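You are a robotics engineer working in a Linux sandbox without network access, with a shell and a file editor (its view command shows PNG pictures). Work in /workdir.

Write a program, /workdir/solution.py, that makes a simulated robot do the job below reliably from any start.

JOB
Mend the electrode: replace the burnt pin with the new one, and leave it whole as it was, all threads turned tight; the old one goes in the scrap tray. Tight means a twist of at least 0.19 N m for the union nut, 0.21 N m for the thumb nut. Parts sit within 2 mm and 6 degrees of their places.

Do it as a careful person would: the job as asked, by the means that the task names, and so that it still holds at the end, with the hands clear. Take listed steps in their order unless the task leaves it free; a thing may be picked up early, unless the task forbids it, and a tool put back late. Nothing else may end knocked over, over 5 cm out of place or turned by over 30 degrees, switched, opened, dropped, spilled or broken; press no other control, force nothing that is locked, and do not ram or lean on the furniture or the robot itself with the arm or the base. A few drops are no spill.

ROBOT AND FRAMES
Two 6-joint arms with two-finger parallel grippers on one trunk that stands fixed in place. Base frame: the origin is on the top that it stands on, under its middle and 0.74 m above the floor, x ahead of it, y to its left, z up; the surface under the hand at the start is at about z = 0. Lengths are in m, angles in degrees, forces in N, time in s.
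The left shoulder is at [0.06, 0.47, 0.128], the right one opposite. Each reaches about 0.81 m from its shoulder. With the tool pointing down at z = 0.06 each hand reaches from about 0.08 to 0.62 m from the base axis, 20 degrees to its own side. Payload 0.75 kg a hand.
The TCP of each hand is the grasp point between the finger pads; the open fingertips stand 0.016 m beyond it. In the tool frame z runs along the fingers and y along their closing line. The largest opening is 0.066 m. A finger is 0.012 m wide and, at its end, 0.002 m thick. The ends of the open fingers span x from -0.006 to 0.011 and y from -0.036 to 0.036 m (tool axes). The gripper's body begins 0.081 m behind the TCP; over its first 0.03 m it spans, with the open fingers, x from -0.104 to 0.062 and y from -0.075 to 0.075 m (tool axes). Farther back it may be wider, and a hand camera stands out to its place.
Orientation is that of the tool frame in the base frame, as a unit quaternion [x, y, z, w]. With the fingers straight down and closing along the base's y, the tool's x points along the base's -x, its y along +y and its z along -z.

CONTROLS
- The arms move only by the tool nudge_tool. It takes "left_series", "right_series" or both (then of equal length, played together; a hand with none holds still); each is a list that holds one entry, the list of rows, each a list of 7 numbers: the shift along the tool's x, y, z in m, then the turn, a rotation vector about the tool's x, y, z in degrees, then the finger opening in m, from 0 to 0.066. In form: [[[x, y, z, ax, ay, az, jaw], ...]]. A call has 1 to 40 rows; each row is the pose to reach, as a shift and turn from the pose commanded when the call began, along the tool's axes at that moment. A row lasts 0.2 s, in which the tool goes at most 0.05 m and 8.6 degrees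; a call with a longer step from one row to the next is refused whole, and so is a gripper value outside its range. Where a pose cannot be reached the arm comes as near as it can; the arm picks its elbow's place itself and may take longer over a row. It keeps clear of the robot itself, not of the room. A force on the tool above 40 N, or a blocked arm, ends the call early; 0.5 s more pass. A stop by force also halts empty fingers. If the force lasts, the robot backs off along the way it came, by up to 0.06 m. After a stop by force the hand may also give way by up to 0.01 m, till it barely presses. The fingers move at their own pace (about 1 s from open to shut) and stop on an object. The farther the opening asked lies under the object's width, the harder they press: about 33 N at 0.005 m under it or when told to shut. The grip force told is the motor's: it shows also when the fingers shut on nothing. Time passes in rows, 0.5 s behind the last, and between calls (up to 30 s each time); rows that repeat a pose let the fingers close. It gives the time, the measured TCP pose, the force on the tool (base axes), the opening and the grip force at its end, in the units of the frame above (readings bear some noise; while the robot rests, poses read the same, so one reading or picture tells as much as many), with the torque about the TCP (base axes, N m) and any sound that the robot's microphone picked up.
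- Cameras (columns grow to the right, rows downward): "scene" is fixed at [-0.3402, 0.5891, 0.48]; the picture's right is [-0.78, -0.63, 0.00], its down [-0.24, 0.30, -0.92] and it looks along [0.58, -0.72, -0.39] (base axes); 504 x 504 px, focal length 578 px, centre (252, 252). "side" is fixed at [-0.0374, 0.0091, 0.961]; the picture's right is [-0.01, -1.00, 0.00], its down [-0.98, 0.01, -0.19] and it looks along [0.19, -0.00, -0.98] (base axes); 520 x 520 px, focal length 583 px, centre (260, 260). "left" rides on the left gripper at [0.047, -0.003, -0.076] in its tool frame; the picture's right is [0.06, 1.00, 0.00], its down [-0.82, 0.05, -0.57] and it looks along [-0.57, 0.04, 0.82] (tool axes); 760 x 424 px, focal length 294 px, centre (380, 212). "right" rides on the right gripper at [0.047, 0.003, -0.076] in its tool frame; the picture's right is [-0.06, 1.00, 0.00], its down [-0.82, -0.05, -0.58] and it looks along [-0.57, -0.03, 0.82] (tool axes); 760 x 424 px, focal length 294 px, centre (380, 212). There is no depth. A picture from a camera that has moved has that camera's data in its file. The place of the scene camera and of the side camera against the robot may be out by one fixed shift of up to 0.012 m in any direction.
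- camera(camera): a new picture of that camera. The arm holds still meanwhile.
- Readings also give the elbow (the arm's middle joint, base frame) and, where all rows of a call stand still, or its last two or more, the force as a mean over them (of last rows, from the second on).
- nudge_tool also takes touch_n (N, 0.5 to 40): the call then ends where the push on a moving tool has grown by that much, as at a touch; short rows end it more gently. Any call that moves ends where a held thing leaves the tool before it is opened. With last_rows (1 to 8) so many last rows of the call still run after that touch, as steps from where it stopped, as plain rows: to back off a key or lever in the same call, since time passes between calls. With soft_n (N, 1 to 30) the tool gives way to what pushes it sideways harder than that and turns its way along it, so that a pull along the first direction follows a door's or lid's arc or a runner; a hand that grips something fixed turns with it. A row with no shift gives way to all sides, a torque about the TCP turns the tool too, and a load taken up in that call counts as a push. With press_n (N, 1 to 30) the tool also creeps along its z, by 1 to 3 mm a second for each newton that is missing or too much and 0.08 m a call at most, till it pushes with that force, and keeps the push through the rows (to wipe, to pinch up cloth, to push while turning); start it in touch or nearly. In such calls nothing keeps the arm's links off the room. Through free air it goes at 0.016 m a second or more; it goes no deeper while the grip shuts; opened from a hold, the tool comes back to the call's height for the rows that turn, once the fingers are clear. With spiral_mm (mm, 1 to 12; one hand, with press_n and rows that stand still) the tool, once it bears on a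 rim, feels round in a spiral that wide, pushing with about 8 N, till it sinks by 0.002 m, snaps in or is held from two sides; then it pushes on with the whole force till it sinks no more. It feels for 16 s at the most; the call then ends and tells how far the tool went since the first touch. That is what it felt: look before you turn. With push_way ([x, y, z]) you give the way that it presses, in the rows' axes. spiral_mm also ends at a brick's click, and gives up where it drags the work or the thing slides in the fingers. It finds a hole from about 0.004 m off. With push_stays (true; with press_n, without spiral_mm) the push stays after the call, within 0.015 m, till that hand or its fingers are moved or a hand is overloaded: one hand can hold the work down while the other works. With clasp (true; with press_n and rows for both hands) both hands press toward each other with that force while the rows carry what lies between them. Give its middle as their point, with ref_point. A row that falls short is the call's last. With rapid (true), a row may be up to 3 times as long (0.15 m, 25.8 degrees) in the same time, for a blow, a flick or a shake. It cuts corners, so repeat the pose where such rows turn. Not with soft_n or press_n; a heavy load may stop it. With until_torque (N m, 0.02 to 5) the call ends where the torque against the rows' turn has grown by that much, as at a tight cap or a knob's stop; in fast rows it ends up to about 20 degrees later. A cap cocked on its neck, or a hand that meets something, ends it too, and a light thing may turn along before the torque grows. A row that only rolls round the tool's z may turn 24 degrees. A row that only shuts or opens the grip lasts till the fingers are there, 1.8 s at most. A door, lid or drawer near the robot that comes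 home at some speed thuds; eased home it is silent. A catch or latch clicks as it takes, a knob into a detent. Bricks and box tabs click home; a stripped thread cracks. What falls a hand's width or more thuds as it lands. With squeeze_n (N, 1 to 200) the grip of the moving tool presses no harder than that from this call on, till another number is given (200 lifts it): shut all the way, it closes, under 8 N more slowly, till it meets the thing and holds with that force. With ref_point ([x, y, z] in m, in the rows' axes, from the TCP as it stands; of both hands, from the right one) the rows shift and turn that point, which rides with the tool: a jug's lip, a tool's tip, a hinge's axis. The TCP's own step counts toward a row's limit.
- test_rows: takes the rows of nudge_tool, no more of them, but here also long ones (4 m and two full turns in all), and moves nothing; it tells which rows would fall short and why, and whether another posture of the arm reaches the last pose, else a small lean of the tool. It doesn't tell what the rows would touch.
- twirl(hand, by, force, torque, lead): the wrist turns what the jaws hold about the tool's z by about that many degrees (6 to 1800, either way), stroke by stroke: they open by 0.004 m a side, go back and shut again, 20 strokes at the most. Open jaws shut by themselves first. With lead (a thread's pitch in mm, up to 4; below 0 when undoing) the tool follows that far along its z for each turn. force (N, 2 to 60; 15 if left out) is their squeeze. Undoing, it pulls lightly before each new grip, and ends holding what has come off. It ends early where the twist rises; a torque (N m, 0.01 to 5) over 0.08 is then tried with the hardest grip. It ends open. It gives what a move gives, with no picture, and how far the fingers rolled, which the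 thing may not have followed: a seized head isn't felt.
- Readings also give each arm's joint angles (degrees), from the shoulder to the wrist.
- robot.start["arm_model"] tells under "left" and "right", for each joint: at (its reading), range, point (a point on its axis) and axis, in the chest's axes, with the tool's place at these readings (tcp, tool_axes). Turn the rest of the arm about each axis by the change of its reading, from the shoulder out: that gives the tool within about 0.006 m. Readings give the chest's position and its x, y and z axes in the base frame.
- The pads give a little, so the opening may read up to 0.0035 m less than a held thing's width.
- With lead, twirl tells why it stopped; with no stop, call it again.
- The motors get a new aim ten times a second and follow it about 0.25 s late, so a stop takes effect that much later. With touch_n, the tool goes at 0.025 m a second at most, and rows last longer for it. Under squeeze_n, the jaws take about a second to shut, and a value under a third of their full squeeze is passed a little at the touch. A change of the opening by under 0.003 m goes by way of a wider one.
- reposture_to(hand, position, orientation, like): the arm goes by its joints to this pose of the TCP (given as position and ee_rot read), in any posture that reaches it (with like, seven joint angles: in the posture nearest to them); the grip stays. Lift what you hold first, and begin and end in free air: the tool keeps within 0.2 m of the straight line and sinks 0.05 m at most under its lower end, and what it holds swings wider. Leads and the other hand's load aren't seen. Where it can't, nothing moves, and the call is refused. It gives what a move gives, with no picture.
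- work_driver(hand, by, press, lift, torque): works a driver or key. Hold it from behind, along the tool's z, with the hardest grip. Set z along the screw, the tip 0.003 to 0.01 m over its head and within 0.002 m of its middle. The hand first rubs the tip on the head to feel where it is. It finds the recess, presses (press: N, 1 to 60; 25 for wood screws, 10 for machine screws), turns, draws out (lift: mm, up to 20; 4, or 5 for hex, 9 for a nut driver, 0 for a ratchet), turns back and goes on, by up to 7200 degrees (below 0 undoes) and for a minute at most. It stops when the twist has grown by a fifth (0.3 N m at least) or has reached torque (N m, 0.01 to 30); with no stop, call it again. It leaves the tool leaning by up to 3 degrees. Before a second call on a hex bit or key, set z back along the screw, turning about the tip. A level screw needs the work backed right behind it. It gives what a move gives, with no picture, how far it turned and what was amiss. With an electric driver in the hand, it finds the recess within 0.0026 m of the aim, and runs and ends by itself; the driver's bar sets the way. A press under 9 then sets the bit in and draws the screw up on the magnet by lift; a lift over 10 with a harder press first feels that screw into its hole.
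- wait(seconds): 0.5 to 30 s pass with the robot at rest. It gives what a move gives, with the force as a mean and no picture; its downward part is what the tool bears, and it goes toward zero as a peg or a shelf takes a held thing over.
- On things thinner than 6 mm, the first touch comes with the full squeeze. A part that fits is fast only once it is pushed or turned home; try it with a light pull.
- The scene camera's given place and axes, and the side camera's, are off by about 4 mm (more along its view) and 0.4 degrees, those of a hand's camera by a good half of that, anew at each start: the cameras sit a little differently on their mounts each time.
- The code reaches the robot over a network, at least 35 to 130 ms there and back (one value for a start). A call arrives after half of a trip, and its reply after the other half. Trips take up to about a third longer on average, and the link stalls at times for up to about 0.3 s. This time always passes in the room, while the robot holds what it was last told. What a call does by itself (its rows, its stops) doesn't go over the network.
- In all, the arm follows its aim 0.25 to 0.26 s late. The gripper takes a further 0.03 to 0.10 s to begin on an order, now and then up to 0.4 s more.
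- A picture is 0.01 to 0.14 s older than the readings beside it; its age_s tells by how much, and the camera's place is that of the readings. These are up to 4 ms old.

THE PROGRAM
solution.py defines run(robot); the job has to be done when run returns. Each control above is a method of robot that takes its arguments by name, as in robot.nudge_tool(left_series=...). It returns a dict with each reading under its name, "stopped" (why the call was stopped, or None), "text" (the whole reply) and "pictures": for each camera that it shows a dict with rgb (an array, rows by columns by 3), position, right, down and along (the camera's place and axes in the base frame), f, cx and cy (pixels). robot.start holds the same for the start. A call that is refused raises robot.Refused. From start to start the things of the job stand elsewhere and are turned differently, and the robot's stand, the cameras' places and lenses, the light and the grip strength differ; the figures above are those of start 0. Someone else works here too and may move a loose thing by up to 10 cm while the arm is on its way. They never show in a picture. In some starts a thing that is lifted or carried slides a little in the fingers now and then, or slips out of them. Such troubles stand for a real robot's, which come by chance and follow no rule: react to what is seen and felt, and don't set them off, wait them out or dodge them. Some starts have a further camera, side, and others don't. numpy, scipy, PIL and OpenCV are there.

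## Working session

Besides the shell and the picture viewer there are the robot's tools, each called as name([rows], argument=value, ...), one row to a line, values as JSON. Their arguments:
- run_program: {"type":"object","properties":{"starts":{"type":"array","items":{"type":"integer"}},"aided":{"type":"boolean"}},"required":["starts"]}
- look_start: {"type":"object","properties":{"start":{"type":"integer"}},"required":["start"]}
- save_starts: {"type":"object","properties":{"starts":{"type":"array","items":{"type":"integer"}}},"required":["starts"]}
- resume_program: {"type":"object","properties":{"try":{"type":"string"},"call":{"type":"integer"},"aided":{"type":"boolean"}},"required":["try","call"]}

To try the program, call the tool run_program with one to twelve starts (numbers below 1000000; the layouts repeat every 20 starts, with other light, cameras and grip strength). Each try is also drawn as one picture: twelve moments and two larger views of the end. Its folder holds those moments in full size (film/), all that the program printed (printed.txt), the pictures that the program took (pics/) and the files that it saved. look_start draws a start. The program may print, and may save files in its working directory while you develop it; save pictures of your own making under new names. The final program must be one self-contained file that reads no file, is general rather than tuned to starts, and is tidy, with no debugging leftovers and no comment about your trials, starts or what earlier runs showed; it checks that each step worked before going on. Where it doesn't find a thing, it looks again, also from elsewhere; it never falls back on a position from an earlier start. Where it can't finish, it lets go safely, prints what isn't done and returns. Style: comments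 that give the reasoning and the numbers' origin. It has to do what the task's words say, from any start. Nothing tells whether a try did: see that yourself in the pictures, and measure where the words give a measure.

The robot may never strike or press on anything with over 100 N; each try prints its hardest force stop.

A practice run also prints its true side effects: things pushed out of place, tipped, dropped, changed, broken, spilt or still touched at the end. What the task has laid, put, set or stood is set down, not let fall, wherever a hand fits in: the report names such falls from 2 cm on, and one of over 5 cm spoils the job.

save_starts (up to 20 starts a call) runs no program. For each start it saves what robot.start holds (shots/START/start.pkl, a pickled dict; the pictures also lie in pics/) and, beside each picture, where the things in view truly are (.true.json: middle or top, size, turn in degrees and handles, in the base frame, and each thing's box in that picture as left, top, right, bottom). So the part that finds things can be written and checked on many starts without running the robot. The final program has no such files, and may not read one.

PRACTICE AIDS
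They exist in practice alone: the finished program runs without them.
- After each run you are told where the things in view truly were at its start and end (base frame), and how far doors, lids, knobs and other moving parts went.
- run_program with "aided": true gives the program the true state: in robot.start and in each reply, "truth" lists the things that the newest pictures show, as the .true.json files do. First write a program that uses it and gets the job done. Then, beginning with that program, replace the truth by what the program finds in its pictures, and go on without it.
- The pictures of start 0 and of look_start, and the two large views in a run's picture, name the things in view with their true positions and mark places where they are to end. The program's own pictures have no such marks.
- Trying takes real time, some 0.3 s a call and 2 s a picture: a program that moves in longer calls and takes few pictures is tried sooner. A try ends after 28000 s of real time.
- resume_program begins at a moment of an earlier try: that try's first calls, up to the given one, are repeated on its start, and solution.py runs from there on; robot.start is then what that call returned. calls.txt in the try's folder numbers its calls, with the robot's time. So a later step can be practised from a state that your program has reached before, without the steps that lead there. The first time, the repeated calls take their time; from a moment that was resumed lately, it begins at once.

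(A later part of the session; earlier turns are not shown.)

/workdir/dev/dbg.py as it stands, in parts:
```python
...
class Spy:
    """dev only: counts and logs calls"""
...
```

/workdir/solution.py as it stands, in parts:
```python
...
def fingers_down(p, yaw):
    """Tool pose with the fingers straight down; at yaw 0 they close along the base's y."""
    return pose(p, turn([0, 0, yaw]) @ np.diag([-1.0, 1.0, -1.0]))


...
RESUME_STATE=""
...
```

```bash
cd /workdir; ls; ls dev runs; cat dev/p1_geom.py dev/p2_vis.py
```

```text
dev
pics
runs
shots
solution.py
start0
dev:
a1.py
a2.py
a3.py
a4.py
a4b.py
a5.py
a6.py
a7.py
a8.py
base0.py
build.py
bundle.py
dbg.py
e1.py
e2.py
kin.py
m0.py
m1.py
mont.py
p1_geom.py
p2_vis.py
p3_arm.py
vis.py

runs:
002_start0
003_start0
003_start1
003_start7
004_start0
import cv2
import numpy as np
from scipy.spatial.transform import Rotation

MM = 0.001
DEG = np.pi / 180


# ---------------------------------------------------------------- rigid motions (4 x 4 matrices)

def pose(p=(0, 0, 0), rot=None):
    T = np.eye(4)
    T[:3, 3] = p
    if rot is not None:
        T[:3, :3] = rot
    return T


def turn(vector):
    return cv2.Rodrigues(np.array(vector, float))[0]


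def inv(T):
    return pose(-T[:3, :3].T @ T[:3, 3], T[:3, :3].T)


def apply(T, points):
    return points @ T[:3, :3].T + T[:3, 3]


def twist(x):
    """The motion given by a shift x[:3] and a rotation vector x[3:]."""
    return pose(x[:3], turn(x[3:]))


def untwist(T):
    return np.r_[T[:3, 3], Rotation.from_matrix(T[:3, :3]).as_rotvec()]


def adjoint(T):
    """Takes a small twist in T's own axes to the same twist in the axes that T is given in."""
    rot = T[:3, :3]
    return np.block([[rot, np.cross(T[:3, 3], rot.T).T], [np.zeros((3, 3)), rot]])


def upright(p, yaw=0.0):
    return pose(p, turn([0, 0, yaw]))


def fingers_down(p, yaw):
    """Tool pose with the fingers straight down; at yaw 0 they close along the base's y."""
    return pose(p, turn([0, 0, yaw]) @ np.diag([-1.0, 1.0, -1.0]))


def yaw_of(T):
    """The yaw of an upright part or of a tool with the fingers down: both go by their y axis."""
    return np.arctan2(-T[0, 1], T[1, 1])


def wrap(angle, period=2 * np.pi):
    return (angle + period / 2) % period - period / 2


def spread(shift_mm, turn_deg):
    """Covariance of a twist from its standard deviations (one or three of each kind)."""
    return np.diag(np.r_[np.ones(3) * shift_mm * MM, np.ones(3) * turn_deg * DEG] ** 2)


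# ---------------------------------------------------------------- shapes and their edges

class Solid:
    """An upright piece of a thing, given in mm: a rectangle `core` (half sizes) rounded by r, so a
    disc where there is no core. `edges` names those that show well in a picture: t(op rim),
    b(ottom rim), s(ide outline of a round piece), h(ole rims)."""

    def __init__(self, z0, z1, r, edges, core=(0, 0), at=(0, 0), holes=(), r_top=None):
        self.z0, self.z1, self.r, self.edges = z0 * MM, z1 * MM, r * MM, edges
        self.r_top = self.r if r_top is None else r_top * MM
        self.core, self.at = np.array(core) * MM, np.array(at) * MM
        self.holes = [np.array(hole) * MM for hole in holes]

    def radius(self, z):
        return self.r + (self.r_top - self.r) * (z - self.z0) / (self.z1 - self.z0)

    @staticmethod
    def rim(centre, core, r, z, step):
        points, ways = [], []
        for k, corner in enumerate([(1, 1), (-1, 1), (-1, -1), (1, -1)]):
            count = max(1, round(r * np.pi / 2 / step))
            arc = (k + (np.arange(count) + 0.5) / count) * np.pi / 2
            along = np.arange(step / 2, 2 * core[k % 2], step)
            a = np.r_[arc, np.full(len(along), (k + 1) * np.pi / 2)]
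            way = np.c_[-np.sin(a), np.cos(a)]
            points.append(centre + core * corner + r * np.c_[np.cos(a), np.sin(a)]
                          + np.r_[0 * arc, along][:, None] * way)
            ways.append(way)
        points, ways = np.vstack(points), np.vstack(ways)
        return np.c_[points, np.full(len(points), z)], np.c_[ways, np.zeros(len(ways))]

    def edge_points(self, eye, step):
        """Points on the edges, `step` apart, with the edges' directions."""
        if 't' in self.edges:
            yield self.rim(self.at, self.core, self.r_top, self.z1, step)
        if 'b' in self.edges:
            yield self.rim(self.at, self.core, self.r, self.z0, step)
        if 'h' in self.edges:
            for x, y, r in self.holes:
                yield self.rim(self.at + [x, y], np.zeros(2), r, self.z1, step)
        to_eye = eye[:2] - self.at
        if 's' in self.edges and np.hypot(*to_eye) > abs(self.radius(eye[2])):
            count = max(1, int((self.z1 - self.z0) / step))
            for side in (1, -1):
                a = np.arctan2(to_eye[1], to_eye[0]) + side * np.arccos(self.radius(eye[2]) / np.hypot(*to_eye))
                out = np.array([np.cos(a), np.sin(a)])
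                foot, top = np.r_[self.at + self.r * out, self.z0], np.r_[self.at + self.r_top * out, self.z1]
                yield line_points(foot, top, count)

    def hides(self, points, eye, grow):
        """Which lines of sight from the points to the eye pass through this piece."""
        sight = eye - points
        rise = np.where(np.abs(sight[:, 2]) < 1e-9, 1e-9, sight[:, 2])
        ends = (np.array([[self.z0 - grow], [self.z1 + grow]]) - points[:, 2]) / rise
        first, last = np.clip(ends.min(0), 0, 1), np.clip(ends.max(0), 0, 1)
        # The point nearest to the axis is among those tried, so a thin post is not stepped over.
        nearest = ((self.at - points[:, :2]) * sight[:, :2]).sum(1) / ((sight[:, :2] ** 2).sum(1) + 1e-12)
        t = np.c_[np.linspace(first, last, 7).T, np.clip(nearest, first, last)]
        tried = points[:, None] + t[..., None] * sight[:, None]
        xy = tried[..., :2] - self.at
        out = np.abs(xy) - self.core
        inside = np.linalg.norm(np.maximum(out, 0), axis=2) < self.radius(tried[..., 2]) + grow
        for x, y, r in self.holes:
            inside &= np.linalg.norm(xy - [x, y], axis=2) > r - grow
        return inside.any(1) & (last > first)


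def line_points(a, b, count):
    share = (np.arange(count)[:, None] + 0.5) / count
    return a + share * (b - a), np.tile((b - a) / np.linalg.norm(b - a), (count, 1))


class Lines:
    """Straight edges that hide nothing: the outline of the fingers."""

    def __init__(self, ends):
        self.ends = ends
        self.at, self.z1 = np.zeros(2), 0.0

    def edge_points(self, eye, step):
        for a, b in self.ends:
            yield line_points(a, b, int(np.linalg.norm(b - a) / step) + 1)

    def hides(self, points, eye, grow):
        return np.zeros(len(points), bool)


# Three edges of the finger on the tool's +y side, in mm from the middle of its closed tip's plane
# (x, y, z of both ends), triangulated from pictures at several openings: the far edge of its inner
# face, its tip, and the near edge of its back.
FINGER_EDGES = np.array([[[-2.7, 0.34, 12.0], [-17.77, 4.46, -30.0]],
                         [[-0.35, -0.1, 15.39], [7.15, 0.02, 15.65]],
                         [[9.1, 3.4, 12.0], [15.45, 17.68, -20.0]]]) * MM


def finger_edges(opening):
    return [Lines([(ends + [0, opening / 2, 0]) * [1, side, 1] for ends in FINGER_EDGES for side in (1, -1)])]


# ---------------------------------------------------------------- fitting shapes to a picture

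class View:
    """A hand camera's picture with its colour gradients. Poses given to it are in the camera's frame."""

    def __init__(self, picture):
        self.rgb = np.asarray(picture['rgb'])
        self.f = picture['f']
        self.centre = np.array([picture['cx'], picture['cy']]) - 0.5   # pixel 0 spans 0 to 1
        self.size = np.array(self.rgb.shape[1::-1])
        self.blind = np.zeros(self.rgb.shape[:2], np.uint8)
        smooth = cv2.GaussianBlur(self.rgb.astype(np.float32), (0, 0), 0.8)
        grey = smooth.mean(2, keepdims=True)
        # Hue counts double, since shade changes the brightness but not the hue; dividing by the
        # brightness around makes the gradients the same in any light.
        mixed = grey + 2 * cv2.GaussianBlur(smooth - grey, (0, 0), 0.7)
        gain = 1 / (cv2.GaussianBlur(grey, (0, 0), 2.0)[..., None] + 30) / np.sqrt(3) / 8
        self.gx = cv2.Sobel(mixed, cv2.CV_32F, 1, 0) * gain
        self.gy = cv2.Sobel(mixed, cv2.CV_32F, 0, 1) * gain
        self.edge_maps = None

    def project(self, points):
        return self.centre + self.f * points[..., :2] / np.maximum(points[..., 2:], 1e-4)

    def shows(self, points):
        """Which points lie in the picture and not behind the fingers."""
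        uv = self.project(points)
        ok = (points[..., 2] > 0.02) & (uv > 2).all(-1) & (uv < self.size - 3).all(-1)
        u, v = np.round(uv[ok]).astype(int).T
        ok[ok] = self.blind[v, u] == 0
        return ok

    def mask_fingers(self, tool, opening):
        """Blinds all beyond each finger's outline, the gripper's dark body included."""
        for side in (1, -1):
            inner, tip, back = (FINGER_EDGES + [0, opening / 2, 0]) * [1, side, 1]
            outline = self.project(apply(tool, np.array(
                [inner[0] + 1.6 * (inner[1] - inner[0]), inner[0], tip[0] - [MM, 0, 0], tip[1] + [MM, 0, 0],
                 back[0], back[1]])))
            outward = np.sign(outline[-1, 0] - outline[3, 0]) * 2000
            corners = np.vstack([outline, outline[-1] + [outward, -0.06 * abs(outward)],
                                 outline[0] + [outward, 500], outline[0] + [0, 500]])
            cv2.fillPoly(self.blind, [np.round(corners).astype(np.int32)], 1)
        self.blind = cv2.dilate(self.blind, np.ones((7, 7), np.uint8))

    def visible_edges(self, T, shape, others):
        """Points about 3 px apart on the edges of `shape` that nothing in `others` (shape, pose) hides."""
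        eye = inv(T)[:3, 3]
        found = [edge for solid in shape for edge in solid.edge_points(
            eye, 3 * np.linalg.norm(eye - [*solid.at, solid.z1]) / self.f)]
        points, ways = (np.vstack(column) for column in zip(*found))
        ok = self.shows(apply(T, points))
        for solids, back, grow in [(shape, np.eye(4), -0.15 * MM)] + [
                (solids, inv(at) @ T, 0.3 * MM) for solids, at in others]:
            for solid in solids:
                ok[ok] = ~solid.hides(apply(back, points[ok]), apply(back, eye), grow)
        return points[ok], ways[ok]

    def linearise(self, T, points, ways):
        """Each point's pixel, the edge's normal there, and how a twist of the thing moves it along that."""
        seen = apply(T, points)
        uv = self.project(seen)
        along = self.project(seen + 1e-4 * ways @ T[:3, :3].T) - uv
        normal = along[:, ::-1] * [1, -1] / (np.linalg.norm(along, axis=1, keepdims=True) + 1e-12)
        rate = self.f / seen[:, 2:] * np.c_[normal, -(normal * seen[:, :2]).sum(1) / seen[:, 2]] @ T[:3, :3]
        return uv, normal, np.c_[rate, np.cross(points, rate)]

    def edges_near(self, uv, normal, reach):
        """Where along each normal the picture has an edge running the right way, and how clear it is."""
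        offsets = np.arange(-reach, reach + 0.01, 0.5)
        at = (uv[:, None] + offsets[None, :, None] * normal[:, None]).astype(np.float32)
        gx, gy = (cv2.remap(g, at[..., 0], at[..., 1], cv2.INTER_CUBIC) for g in (self.gx, self.gy))
        nx, ny = normal[:, 0, None, None], normal[:, 1, None, None]
        across, along = np.linalg.norm(gx * nx + gy * ny, axis=2), np.linalg.norm(gy * nx - gx * ny, axis=2)
        before, here, after = across[:, :-2], across[:, 1:-1], across[:, 2:]
        peak = (here > before) & (here >= after) & (here > 1.8 * along[:, 1:-1])
        where = offsets[1:-1] + peak * 0.25 * (after - before) / np.maximum(2 * here - before - after, 1e-9)
        # Grain and the bench's mottling stay under about 0.012; from 0.05 on an edge is beyond doubt.
        return where, peak * np.clip((here - 0.012) / 0.04, 0, 1) * 1.5 * np.sqrt(here / (here + 0.1))

    def fit(self, expected, doubt, shape, others=(), start=None, scales=(6, 4, 2.5, 1.5, 1, 0.7)):
        """Draws the shape onto the edges near it, with a reach that shrinks through `scales` (px).
        `doubt` is the covariance of its twist from `expected`."""
        T = expected if start is None else start
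        prior = np.linalg.inv(doubt)
        for scale in scales:
            points, ways = self.visible_edges(T, shape, others)
            if len(points) < 12:
                return Fit(T, np.zeros((6, 6)), np.zeros(6), 0.0, 0)
            uv, normal, J = self.linearise(T, points, ways)
            where, clear = self.edges_near(uv, normal, int(3 * scale + 1))
            pull, x = prior @ untwist(inv(expected) @ T), np.zeros(6)
            for _ in range(5):
                vote = clear * np.exp(-0.5 * ((where - (J @ x)[:, None]) / scale) ** 2)
                goal = (vote * where).sum(1) / (vote.sum(1) + 1e-9)
                hit = vote.sum(1) / (vote.sum(1) + 0.15)
                weight = hit / (6 * scale ** 2)   # neighbours err alike: six points count as one
                information = J.T @ (weight[:, None] * J)
                x = np.linalg.solve(information + prior, J.T @ (weight * goal) - pull)
            T = T @ twist(x)
        return Fit(T, information, J.T @ (weight * (goal - J @ x)), hit.mean(), len(points))

    def slide(self, T, shape, reach, others=()):
        """Slides the shape's outline over the picture by up to `reach` px, to where most of it lies on
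        edges; gives the turn of the camera that does the same, and the share that lies on edges."""
        points, ways = self.visible_edges(T, shape, others)
        if len(points) < 12:
            return np.eye(4), 0.0
        uv, normal, _ = self.linearise(T, points, ways)
        if self.edge_maps is None:
            self.edge_maps = []
            for a in np.arange(8) * np.pi / 8:
                across = np.linalg.norm(self.gx * np.cos(a) + self.gy * np.sin(a), axis=2)
                along = np.linalg.norm(self.gy * np.cos(a) - self.gx * np.sin(a), axis=2)
                clear = np.clip((across - 1.5 * along - 0.01) / 0.04, 0, 1).astype(np.float32) * (self.blind == 0)
                self.edge_maps.append(cv2.GaussianBlur(cv2.dilate(clear, np.ones((3, 3))), (0, 0), 1.2))
        maps = [np.pad(edge_map, reach) for edge_map in self.edge_maps]
        bins = np.round(np.arctan2(normal[:, 1], normal[:, 0]) / np.pi * 8).astype(int) % 8
        score = sum(maps[k][v:v + 2 * reach + 1, u:u + 2 * reach + 1]
                    for (u, v), k in zip(np.round(uv).astype(int), bins))
        shift = np.array(np.unravel_index(score.argmax(), score.shape))[::-1] - reach
        was, now = self.ray(uv.mean(0)), self.ray(uv.mean(0) + shift)
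        return pose(rot=turn(np.cross(was, now))), score.max() / len(points)

    def ray(self, uv):
        way = np.r_[(np.array(uv) - self.centre) / self.f, 1]
        return way / np.linalg.norm(way)


class Fit:
    """A fitted pose, what the picture alone says of it (information and pull on its twist), the
    share of the model's edge points that found an edge, and their count."""

    def __init__(self, T, information, pull, share, count):
        self.T, self.information, self.pull, self.share, self.count = T, information, pull, share, count
```

```bash
cd /workdir; cat dev/p3_arm.py dev/dbg.py dev/build.py dev/m0.py dev/m1.py
```

```text
# ---------------------------------------------------------------- one arm: true pose and exact moves

# The camera in the tool's frame, as the task gives it (mm, and the picture's right and line of sight).
MOUNTS = {'left': ((47, -3, -76), (0.0598, 0.9982, 0), (-0.5738, 0.0349, 0.8183)),
          'right': ((47, 3, -76), (-0.0598, 0.9982, 0), (-0.5738, -0.0349, 0.8183))}
JOINTS = [0, 1, 3, 4, 5, 6]   # the third of the seven listed joints is fixed
WIDE_OPEN = 0.066
# How far each joint stays behind its command through friction, as seen in slow steps to and fro.
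SLACK = np.array([0.2, 0.8, 0.6, 0.25, 0.28, 0.25]) * DEG


class Trouble(Exception):
    """A step could not be done."""


class Arm:
    """Knows where the hand truly is. The readings are put right by 20 unknowns, learnt from pictures:
    the joints' zeros (6), the sag of shoulder and elbow with reach (2), the arm's stand against the
    jig (6) and the camera's seat on the hand (6)."""

    def __init__(self, robot, name):
        self.robot, self.name = robot, name
        model, chest = robot.start['arm_model'][name], np.array(robot.start['chest position'])
        self.home = np.array(model['at'])[JOINTS] * DEG
        self.limits = np.array(model['range'])[JOINTS] * DEG
        self.points = np.array(model['point'])[JOINTS] + chest
        self.axes = np.array(model['axis'])[JOINTS]
        self.axes /= np.linalg.norm(self.axes, axis=1, keepdims=True)
        self.home_tool = pose(robot.start[name + '_position'],
                              Rotation.from_matrix(np.array(model['tool_axes']).T).as_matrix())
        self.shoulder = self.points[1]
        place, right, along = (np.array(v, float) for v in MOUNTS[name])
        self.mount = pose(place * MM, Rotation.from_matrix(np.c_[right, np.cross(along, right), along]).as_matrix())
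        self.errors = np.zeros(20)
        # The task's 2 to 6 degrees at the tool come to about 1.5 degrees a joint.
        self.prior = np.diag(1 / np.r_[np.array([0.7, 0.7, 1, 1.5, 1.5, 2]) * DEG, 0.01, 0.01,
                                       np.array([4, 4, 1]) * MM, np.array([0.3, 0.3, 1.5]) * DEG,
                                       [1.7 * MM] * 3, [0.2 * DEG] * 3] ** 2)
        self.doubt = np.linalg.inv(self.prior)
        self.sightings = []
        self.take(robot.start)
        self.jaw = min(WIDE_OPEN, self.opening)
        # Rows count from the commanded pose, which is never told: it is tracked for each joint,
        # together with the joint's slack, by a Kalman filter.
        self.command, self.slack = self.q.copy(), SLACK.copy()
        self.track = np.array([np.diag([s / 2, s / 4]) ** 2 for s in SLACK])

    # ---- kinematics

    def chain(self, q):
        """The tool's pose for joint angles q, and the joints' axes and points."""
        T, axes, points = np.eye(4), [], []
        for axis, point, angle in zip(self.axes, self.points, q - self.home):
            axes.append(T[:3, :3] @ axis)
            points.append(apply(T, point))
            rot = turn(axis * angle)
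            T = T @ pose(point - rot @ point, rot)
        return T @ self.home_tool, np.array(axes), np.array(points)

    def model(self, q, errors):
        """The true tool pose for the readings q, and its twist (tool axes) per joint and per unknown."""
        _, axes, points = self.chain(q)
        lever = (np.cross(points[4] - points[1:3], [0, 0, -1]) * axes[1:3]).sum(1)
        T, axes, points = self.chain(q + errors[:6] + np.r_[0, lever * errors[6:8], 0, 0, 0])
        per_joint = adjoint(inv(T)) @ np.c_[np.cross(points, axes), axes].T
        T = twist(errors[8:14]) @ T
        return T, per_joint, np.c_[per_joint, per_joint[:, 1:3] * lever, adjoint(inv(T))]

    def solve(self, goal, q, errors):
        """Joint angles near q that bring the tool to the goal, or None if there are none."""
        for _ in range(30):
            T, per_joint, _ = self.model(q, errors)
            miss = untwist(inv(T) @ goal)
            if np.abs(miss).max() < 1e-5:
                return q
            step = np.linalg.solve(per_joint.T @ per_joint + 1e-6 * np.eye(6), per_joint.T @ miss)
            q = q + step / max(1, np.abs(step).max() / 0.4)
        return None

    def take(self, reply):
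        """Keeps a reply's readings. The angles come in 0.1 degrees, the pose finer: so use the pose."""
        self.reply = reply
        read = pose(reply[self.name + '_position'], Rotation.from_quat(reply[self.name + '_ee_rot']).as_matrix())
        q = np.array(reply[self.name + '_joint angles'])[JOINTS] * DEG
        fine = self.solve(read, q, np.zeros(20))
        self.q = q if fine is None else fine
        self.opening = reply[self.name + '_opening']
        self.grip = reply[self.name + '_grip_force']
        self.force = np.array(reply[self.name + '_force'])

    @property
    def tool(self):
        return self.model(self.q, self.errors)[0]

    @property
    def lens(self):
        """The camera in the tool's frame."""
        return self.mount @ twist(self.errors[14:])

    # ---- learning from pictures

    def look(self):
        view = View(self.robot.camera(camera=self.name)['pictures'][self.name])
        view.q, view.opening = self.q, self.opening
        return view

    def expect(self, q, thing, errors):
        """A thing's pose in the camera's frame, and how it twists with each unknown. With q None the
        thing is the tool itself."""
        lens = self.mount @ twist(errors[14:])
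        if q is None:
            return inv(lens), -np.c_[np.zeros((6, 14)), adjoint(lens)]
        tool, _, per_unknown = self.model(q, errors)
        back = inv(thing) @ tool
        return inv(back @ lens), -np.c_[adjoint(back) @ per_unknown, adjoint(back @ lens)]

    def learn(self, q, thing, fit):
        """Adds a sighting and fits the unknowns anew. The model is good near where it was fitted, so
        a sighting counts the less the farther from here it was made; one that is at odds with the
        rest counts less too."""
        weak = np.linalg.inv(spread(20, 10))
        self.sightings.append((q, thing, fit.T @ twist(np.linalg.solve(fit.information + weak, fit.pull)),
                               np.linalg.inv(fit.information + weak)))
        for round_ in range(4):
            here = self.tool
            normal, right = self.prior.copy(), -self.prior @ self.errors
            for q, thing, seen, noise in self.sightings[:2] + self.sightings[2:][-40:]:
                expected, J = self.expect(q, thing, self.errors)
                if q is not None:
                    tool = thing @ inv(expected) @ inv(self.lens)
                    away = untwist(inv(here) @ tool)
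                    away = np.linalg.norm(away[:3]) + 0.02 * np.linalg.norm(away[3:])
                    carry = adjoint(inv(thing) @ tool)
                    noise = noise + carry @ spread(0.1 + 8 * away, 0.08 + 2 * away) @ carry.T
                weight = np.linalg.inv(noise)
                miss = untwist(inv(expected) @ seen)
                if round_:
                    weight = weight / (1 + miss @ weight @ miss / 12)
                normal += J.T @ weight @ J
                right += J.T @ weight @ miss
            self.errors = self.errors + np.linalg.solve(normal, right)
        self.doubt = np.linalg.inv(normal)

    def learn_lens(self, view):
        """Finds the camera's seat from where the empty fingers show in its picture."""
        shape = finger_edges(view.opening)
        expected, J = self.expect(None, None, self.errors)
        fit = view.fit(expected, J @ self.doubt @ J.T, shape, scales=(10, 8, 6, 4, 2.5, 1.5, 1, 0.7))
        if fit.share > 0.7:
            self.learn(None, None, fit)
        return fit.share > 0.7

    # ---- moving

    def reaches(self, goal):
        q = self.solve(goal, self.q, self.errors)
        return q is not None and (q > self.limits[:, 0] + 3 * DEG).all() and (q < self.limits[:, 1] - 3 * DEG).all()

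    def send(self, commands, jaws, **options):
        """Plays commanded joint angles as rows."""
        for first in range(0, len(commands), 40):
            back = inv(self.chain(self.command)[0])
            rows = []
            for q, jaw in zip(commands[first:first + 40], jaws[first:first + 40]):
                x = untwist(back @ self.chain(q)[0])
                rows.append([*map(float, x[:3]), *map(float, x[3:] / DEG), float(np.clip(jaw, 0, WIDE_OPEN))])
            self.take(self.robot.nudge_tool(**{self.name + '_series': [rows]}, **options))
            if self.reply['stopped']:
                self.lose_track()
                return False
            self.command = commands[first:first + 40][-1]
        return True

    def lose_track(self):
        """After a call that set the command by itself, take it to be where the arm is."""
        self.command = self.q.copy()
        self.track[:, 0, 0] += self.slack ** 2

    def path(self, goals, step):
        """Joint angles along straight lines through the goals, `step` apart, easing in at the end."""
        path, start = [self.q], self.tool
        for goal in goals:
            x = untwist(inv(start) @ goal)
            count = int(np.ceil(max(np.linalg.norm(x[:3]) / step, np.linalg.norm(x[3:]) / (7 * DEG), 1)))
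            shares = list(np.arange(1, count + 1) / count)
            if goal is goals[-1] and np.linalg.norm(x[:3]) > 0.004:
                shares[-1:] = [1 - 0.35 / count, 1 - 0.1 / count, 1]
            for share in shares:
                q = self.solve(start @ twist(share * x), path[-1], self.errors)
                if q is None:
                    raise Trouble(f'the {self.name} arm does not reach {goal[:3, 3].round(3)}')
                path.append(q)
            start = goal

    def move(self, *goals, step=0.025, jaw=None, free=True):
        """Moves the true tool through the goals. Each joint is commanded ahead by its slack; at the end
        the command is taken back to the middle of the slack, so that the arm neither creeps on nor
        leans. `free` says that nothing will hold it back, so its lag tells the command and the slack."""
        if jaw is not None:
            self.jaw = jaw
        path = self.path(goals, step)
        way, mark, commands = np.zeros(6), path[0].copy(), []
        for q in path[1:]:
            moved = np.abs(q - mark) > 0.02 * DEG
            way[moved], mark[moved] = np.sign(q - mark)[moved], q[moved]
            commands.append(q + way * self.slack)
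        commands += [commands[-1]] * 2 + [path[-1]]
        if not self.send(self.thin(commands), [self.jaw] * 400):
            return False
        self.track[:, 0, 0] += (0.03 * DEG) ** 2 + (0.003 * np.abs(path[-1] - path[0])) ** 2
        for j in np.nonzero(free * way * (self.q - path[0]) * np.sign(way * (path[-1] - path[0])) > 0.05 * DEG)[0]:
            # The joint stopped one true slack short of the command that was held.
            h = np.array([1, -way[j]])
            gain = self.track[j] @ h / (h @ self.track[j] @ h + (0.06 * DEG) ** 2)
            shift, more = gain * (self.q[j] - path[-1][j])
            self.command[j] += shift
            self.slack[j] = np.clip(self.slack[j] + more, 0.4 * SLACK[j], 2 * SLACK[j])
            self.track[j] -= np.outer(gain, h @ self.track[j])
        return True

    def thin(self, commands):
        """Splits each step that is longer than a row may be (0.05 m, 8.6 degrees)."""
        rows, last = [], self.command
        for q in commands:
            x = untwist(inv(self.chain(last)[0]) @ self.chain(q)[0])
            count = int(max(np.linalg.norm(x[:3]) / 0.045, np.linalg.norm(x[3:]) / (8 * DEG))) + 1
            rows += [last + (q - last) * k / count for k in range(1, count + 1)]
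            last = q
        return rows

    def miss(self, goal):
        """How far the tool is from the goal: the shift in the base's axes, and the angle."""
        tool = self.tool
        return goal[:3, 3] - tool[:3, 3], np.linalg.norm(untwist(inv(tool) @ goal)[3:])

    def settle(self, goal, within=0.35 * MM):
        """Corrects until the tool stands on the goal; the height may be off by twice as much."""
        for _ in range(6):
            shift, angle = self.miss(goal)
            if np.hypot(*shift[:2]) < within and abs(shift[2]) < 2 * within and angle < within / MM * DEG:
                return True
            self.move(goal)
        return False

    def set_jaw(self, jaw, **options):
        self.jaw = jaw
        self.send([self.command] * 3, [jaw] * 3, **options)


import pickle, base64, zlib, time, sys
np.set_printoptions(precision=2, suppress=True, linewidth=200)
class Spy:
    """dev only: counts and logs calls"""
    def __init__(s, robot):
        s._r=robot; s.start=robot.start; s.Refused=robot.Refused; s.n=RESUME_CALL; s.log=[]; s.truth=robot.start.get('truth'); s.clock=0
    def __getattr__(s,name):
        if name.startswith('_'): raise AttributeError(name)
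        def f(**k):
            s.n+=1
            r=getattr(s._r,name)(**k)
            s.truth=r.get('truth',s.truth); s.clock=r.get('clock',s.clock)
            s.log.append((s.n,name,k,{a:b for a,b in r.items() if a not in('pictures',)}))
            if r.get('stopped'): print(s.n,'STOPPED',name,r['stopped'])
            return r
        return f
    def __reduce__(s): return (int,())
def truth(robot,name,near=None):
    L=[t for t in robot.truth or [] if t['name']==name and 'centre' in t]
    if not L: return None
    return min(L,key=lambda t:np.linalg.norm(np.array(t['centre'][:2])-near[:2])) if near is not None else L[0]
def show(a,tag='',goal=None):
    T=a.tool; e=''
    if goal is not None:
        s,an=a.miss(goal); e=f'miss {s*1000} {an/DEG:.2f}'
    print(a.robot.n,a.robot.clock,a.name,tag,T[:3,3]*1000,'tilt',T[:2,2]/DEG,'yaw',round(yaw_of(T)/DEG,1),e,'F',a.force,'T',a.reply[a.name+'_wrist_torque'],'o',round(a.opening*1000,1),a.grip)
def extra(r):
    return {k:v for k,v in r.items() if not k.startswith(('left_','right_','chest')) and k not in('text','truth','pictures')}
def draw(view,items,name,sc=2):
    im=cv2.resize(view.rgb[...,::-1],None,fx=sc,fy=sc,interpolation=cv2.INTER_CUBIC)
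    for k,(shape,T) in enumerate(items):
        P,_=view.visible_edges(T,shape,[o for j,o in enumerate(items) if j!=k])
        for u in view.project(apply(T,P)): cv2.circle(im,tuple(((u+.5)*sc-.5).round().astype(int).tolist()),1,[(0,255,0),(255,0,255),(255,255,0),(0,255,255)][k%4],-1)
    cv2.imwrite(name,im)
def checkpoint(robot,state):
    open(f'ck_{robot.n}.pkl','wb').write(pickle.dumps(state)); print('checkpoint',robot.n)
def restore():
    return pickle.loads(zlib.decompress(base64.b64decode(RESUME_STATE)))
import sys,base64,zlib,glob
# usage: build.py main.py [run call]
src=''.join(open(f).read() for f in sorted(glob.glob('/workdir/dev/p[0-9]_*.py')))
call=0; st=''
if len(sys.argv)>2:
    call=int(sys.argv[3]); st=base64.b64encode(zlib.compress(open(f'/workdir/runs/{sys.argv[2]}/ck_{call}.pkl','rb').read())).decode()
src+=f'\nRESUME_CALL={call}\nRESUME_STATE="{st}"\n'+open('/workdir/dev/dbg.py').read()+''.join(open('/workdir/dev/'+m).read() for m in sys.argv[1].split(','))
open('/workdir/solution.py','w').write(src); compile(src,'s','exec')
BOLTS=[(x,y) for x in(-75,75) for y in(-45,45)]
FIXED=[Solid(0,9.3,1.5,'tb',core=(84,54))]+[Solid(10,11,7.4,'t',at=b) for b in BOLTS]+[Solid(10,72,8,'bs',at=(x,0)) for x in(-58,58)]+[Solid(72,96.8,3,'t',at=(x,0)) for x in(-58,58)]+[Solid(10,52,21,'')]
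GUARD=[Solid(71.5,81.5,6.9,'tbh',core=(65,18),holes=[(0,0,14.2)])]
NUT=lambda x:[Solid(88,99.9,13.7,'tbsh',at=(x,0),holes=[(0,0,4.4)])]
FACE=[Solid(70,87.4,11.95,'t')]
def sight(a,J,shape,others=(),first=False,name=None):
    v=a.look(); v.mask_fingers(inv(a.lens),a.opening)
    E,Jx=a.expect(a.q,J,a.errors)
    carry=adjoint(inv(J)@a.tool)
    doubt=Jx@a.doubt@Jx.T+carry@spread(0.5,0.2)@carry.T
    st=E
    if first:
        R,s=v.slide(E,shape,45); st=R@E
    f=v.fit(E,doubt,shape,others,start=st,scales=(6,4,2.5,1.5,1,.7) if first else (3,2,1.4,1,.7))
    t0=a.tool
    if f.share>.5: a.learn(a.q,J,f)
    d=a.tool@inv(t0)
    print(a.robot.n,'sight',a.name,round(f.share,2),f.count,'tool shift',(a.tool[:3,3]-t0[:3,3])*1000,untwist(d)[3:]/DEG)
    VIEWS.append((a.robot.n,a.name,v.rgb,a.q,a.opening,a.expect(a.q,J,a.errors)[0],a.lens,f.T))
    if name: draw(v,[(shape,f.T)],name)
    return v
VIEWS=[]
def run(robot):
    robot=Spy(robot)
    try: main(robot)
    finally: pickle.dump((robot.log,VIEWS),open('log.pkl','wb'))
def main(robot):
    g=truth(robot,'spatter guard'); J=upright([*g['centre'][:2],0],-90*DEG); c=J[:3,3]
    A={h:Arm(robot,h) for h in('left','right')}
    ALL=FIXED+GUARD+NUT(58)+NUT(-58)+FACE
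    for h,sg in(('left',1),('right',-1)):
        a=A[h]; p=a.tool[:3,3]
        a.move(fingers_down([p[0]-.02,p[1],.32],0),fingers_down([.15,sg*.27,.28],0),step=.035); show(a)
    a=A['right']; sg=-1
    a.move(fingers_down(c+[0,-.1,.24],0)); show(a)
    v=a.look(); print('lens',a.learn_lens(v),a.errors[14:17]*1000)
    for d,yaw in (([-.02,-.05,.22],0),([0,0,.18],-60),([0,0,.16],60),([0,-.058,.15],0)):
        G=fingers_down(c+d,yaw*DEG); a.move(G); show(a,'',G); sight(a,J,ALL,first=len(a.sightings)<3,name=f'd{robot.n}.jpg')
    print(a.errors[:6]/DEG,a.errors[6:8],a.errors[8:11]*1000,a.errors[11:14]/DEG,a.errors[14:17]*1000,a.errors[17:]/DEG)
    rng=np.random.default_rng(0)
    for i in range(8):
        G=fingers_down(c+[0,-.058,.14]+rng.uniform(-1,1,3)*.008,0)
        for k in range(3):
            a.move(G); show(a,'',G)
        print('slack',a.slack/DEG)
    G=fingers_down(c+[0,-.058,.125],0); a.move(G,jaw=.045); a.settle(G); show(a,'',G); sight(a,J,ALL); a.settle(G); show(a,'',G)
    checkpoint(robot,(A,J))
    G=fingers_down(c+[0,-.058,.103],0); a.move(G,step=.005); show(a,'',G); a.settle(G); show(a,'',G); sight(a,J,ALL,name=f'd{robot.n}.jpg')
    checkpoint(robot,(A,J))
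    for i in range(4):
        r=robot.twirl(hand='right',by=-360,force=30,lead=-1.5); a.take(r); print(extra(r)); show(a); a.look(); print(truth(robot,'thumb nut',c+[0,-.058,0]))
```

```bash
cd /workdir; python3 - <<'E'
s=open('dev/dbg.py').read()
i=s.index('def checkpoint')
s=s[:i]+'''import types, io
class _P(pickle.Pickler):
    def persistent_id(s,o):
        if isinstance(o,Spy): return 'spy'
        if isinstance(o,type) and globals().get(o.__name__) is o and o.__module__==Spy.__module__: return 'cls:'+o.__name__
    def reducer_override(s,o):
        if type(o).__module__==Spy.__module__ and not isinstance(o,type) and globals().get(type(o).__name__) is type(o):
            return (object.__new__ if False else copyreg._reconstructor,(type(o),object,None),o.__dict__)
        return NotImplemented
import copyreg
def checkpoint(robot,state):
    b=io.BytesIO(); _P(b).dump(state)
    open(f'ck_{robot.n}.pkl','wb').write(b.getvalue()); print('checkpoint',robot.n)
def restore(robot):
    class U(pickle.Unpickler):
        def persistent_load(s,i): return robot if i=='spy' else globals()[i[4:]]
    return U(io.BytesIO(zlib.decompress(base64.b64decode(RESUME_STATE)))).load()
'''
open('dev/dbg.py','w').write(s)
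s=open('dev/m1.py').read()
i=s.index('    rng=np'); j=s.index('    G=fingers_down(c+[0,-.058,.125]')
s=s[:i]+s[j:]
open('dev/m1.py','w').write(s)
E
python3 dev/build.py m0.py,m1.py; cat > /tmp/t.py <<'E'
import runpy,pickle,os
g=runpy.run_path('/workdir/solution.py')
os.chdir('/tmp')
class R: 
    start=pickle.load(open('/workdir/shots/0/start.pkl','rb')); Refused=Exception
g=g['run'].__globals__
r=g['Spy'](R()); a=g['Arm'](r,'left'); g['checkpoint'](r,(a,g['NUT'](3)))
import base64,zlib
g['RESUME_STATE']=base64.b64encode(zlib.compress(open('ck_0.pkl','rb').read()))
b,n=g['restore'](r); print(b.tool,b.robot is r,n[0].z0)
E
python3 /tmp/t.py
```

```text
checkpoint 0
[[-1.    0.01 -0.01  0.33]
 [ 0.01  1.    0.01  0.12]
 [ 0.01  0.01 -1.    0.25]
 [ 0.    0.    0.    1.  ]] True 0.088
```

run_program(starts=[0], aided=true)

```text
start 0: the program ran to its end; ended at 128 s after 42 calls; force stops 0; side effects: none; picture: runs/005_start0/film.png
truly, at the start (base frame, m): new pin middle [0.21, -0.19, 0.037], turned -90.0 degrees; copper electrode face middle [0.15, 0.0, 0.074], turned -90.0 degrees; spatter guard middle [0.15, 0.0, 0.077], turned -90.0 degrees; union nut middle [0.15, 0.0, 0.061], turned -90.0 degrees; thumb nut middle [0.15, 0.058, 0.091], turned -90.0 degrees; thumb nut middle [0.15, -0.058, 0.091], turned -90.0 degrees; burnt pin middle [0.15, 0.0, 0.073], turned -90.0 degrees; scrap tray top [0.21, 0.26, 0.004], turned -87.0 degrees; leaflet middle [0.455, 0.018, 0.133], turned -79.0 degrees; scrap tray middle [0.21, 0.26, 0.014], turned -87.0 degrees
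truly, at the end (base frame, m): new pin middle [0.21, -0.19, 0.037], turned -90.0 degrees; copper electrode face middle [0.15, 0.0, 0.074], turned -90.0 degrees; spatter guard middle [0.15, 0.0, 0.077], turned -90.0 degrees; union nut middle [0.15, 0.0, 0.061], turned -90.0 degrees; thumb nut middle [0.15, 0.058, 0.091], turned -90.0 degrees; thumb nut middle [0.15, -0.058, 0.092], turned -124.0 degrees; burnt pin middle [0.15, 0.0, 0.073], turned -90.0 degrees; scrap tray top [0.21, 0.26, 0.004], turned -87.0 degrees; scrap tray middle [0.21, 0.26, 0.014], turned -87.0 degrees; leaflet middle [0.455, 0.018, 0.133], turned -79.0 degrees
.1 miss [-0.04  0.78  0.55] 0.19 F [0.9 3.4 0. ] T [0.0, -0.1, 0.01] o 45.0 0.1
20 sight right 0.8 682 tool shift [ 0.15  0.06 -0.29] [-0.02  0.13 -0.03]
26 44.9 right  [149.79 -58.51 124.86] tilt [-0.   -0.14] yaw 0.0 miss [0.21 0.51 0.14] 0.15 F [ 0.4 -0.6 -1.5] T [0.01, -0.12, -0.03] o 45.0 0.1
checkpoint 26
27 47.5 right  [150.12 -57.71 105.7 ] tilt [-0.02  0.31] yaw 0.3 miss [-0.12 -0.29 -2.7 ] 0.45 F [-0.1  4.2  1.2] T [-0.26, -0.05, 0.03] o 45.0 0.0
33 56.0 right  [150.31 -57.82 103.1 ] tilt [0.09 0.21] yaw -0.0 miss [-0.31 -0.18 -0.1 ] 0.23 F [ 0.9  2.9 -1. ] T [0.07, 0.14, -0.07] o 45.0 0.0
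34 sight right 0.81 629 tool shift [-0.01 -0.35 -0.23] [-0.06  0.1   0.03]
checkpoint 34
35 STOPPED twirl the force on the tool changed by as much as was asked; the commanded pose is now the measured one
{'stopped': 'the force on the tool changed by as much as was asked; the commanded pose is now the measured one', 'clock': 120.2, 'fingers rolled': -328.0, 'strokes': 4}
35 120.2 right  [150.21 -57.52 121.64] tilt [-0.49 -0.63] yaw -23.3  F [-0.4 -3.3 -4.1] T [0.24, -0.06, 0.01] o 65.9 0.0
{'name': 'thumb nut', 'centre': [0.15, -0.058, 0.092], 'size': [0.028, 0.028, 0.018], 'yaw': -124.0, 'tilt': 0, 'foot_top_z': [0.083, 0.101]}
37 STOPPED twirl the jaws are shut, and hold nothing
{'stopped': 'the jaws are shut, and hold nothing', 'clock': 123.4, 'fingers rolled': 0.0, 'strokes': 0}
37 123.4 right  [150.2  -57.31 122.06] tilt [-0.36 -0.53] yaw -23.7  F [ 0.9  3.9 -0.2] T [-0.16, 0.16, -0.04] o 0.0 23.1
{'name': 'thumb nut', 'centre': [0.15, -0.058, 0.092], 'size': [0.028, 0.028, 0.018], 'yaw': -124.0, 'tilt': 0, 'foot_top_z': [0.083, 0.101]}
39 STOPPED twirl the jaws are shut, and hold nothing
{'stopped': 'the jaws are shut, and hold nothing', 'clock': 125.6, 'fingers rolled': 0.0, 'strokes': 0}
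39 125.6 right  [150.6  -56.91 122.17] tilt [-0.34 -0.42] yaw -23.7  F [0.4 3.3 0.3] T [-0.23, 0.14, -0.03] o 0.0 22.7
{'name': 'thumb nut', 'centre': [0.15, -0.058, 0.092], 'size': [0.028, 0.028, 0.018], 'yaw': -124.0, 'tilt': 0, 'foot_top_z': [0.083, 0.101]}
41 STOPPED twirl the jaws are shut, and hold nothing
{'stopped': 'the jaws are shut, and hold nothing', 'clock': 127.9, 'fingers rolled': 0.0, 'strokes': 0}
41 127.9 right  [150.6  -56.9  122.38] tilt [-0.32 -0.31] yaw -23.7  F [0.  5.  0.3] T [-0.21, 0.17, -0.04] o 0.0 22.5
{'name': 'thumb nut', 'centre': [0.15, -0.058, 0.092], 'size': [0.028, 0.028, 0.018], 'yaw': -124.0, 'tilt': 0, 'foot_top_z': [0.083, 0.101]}
```

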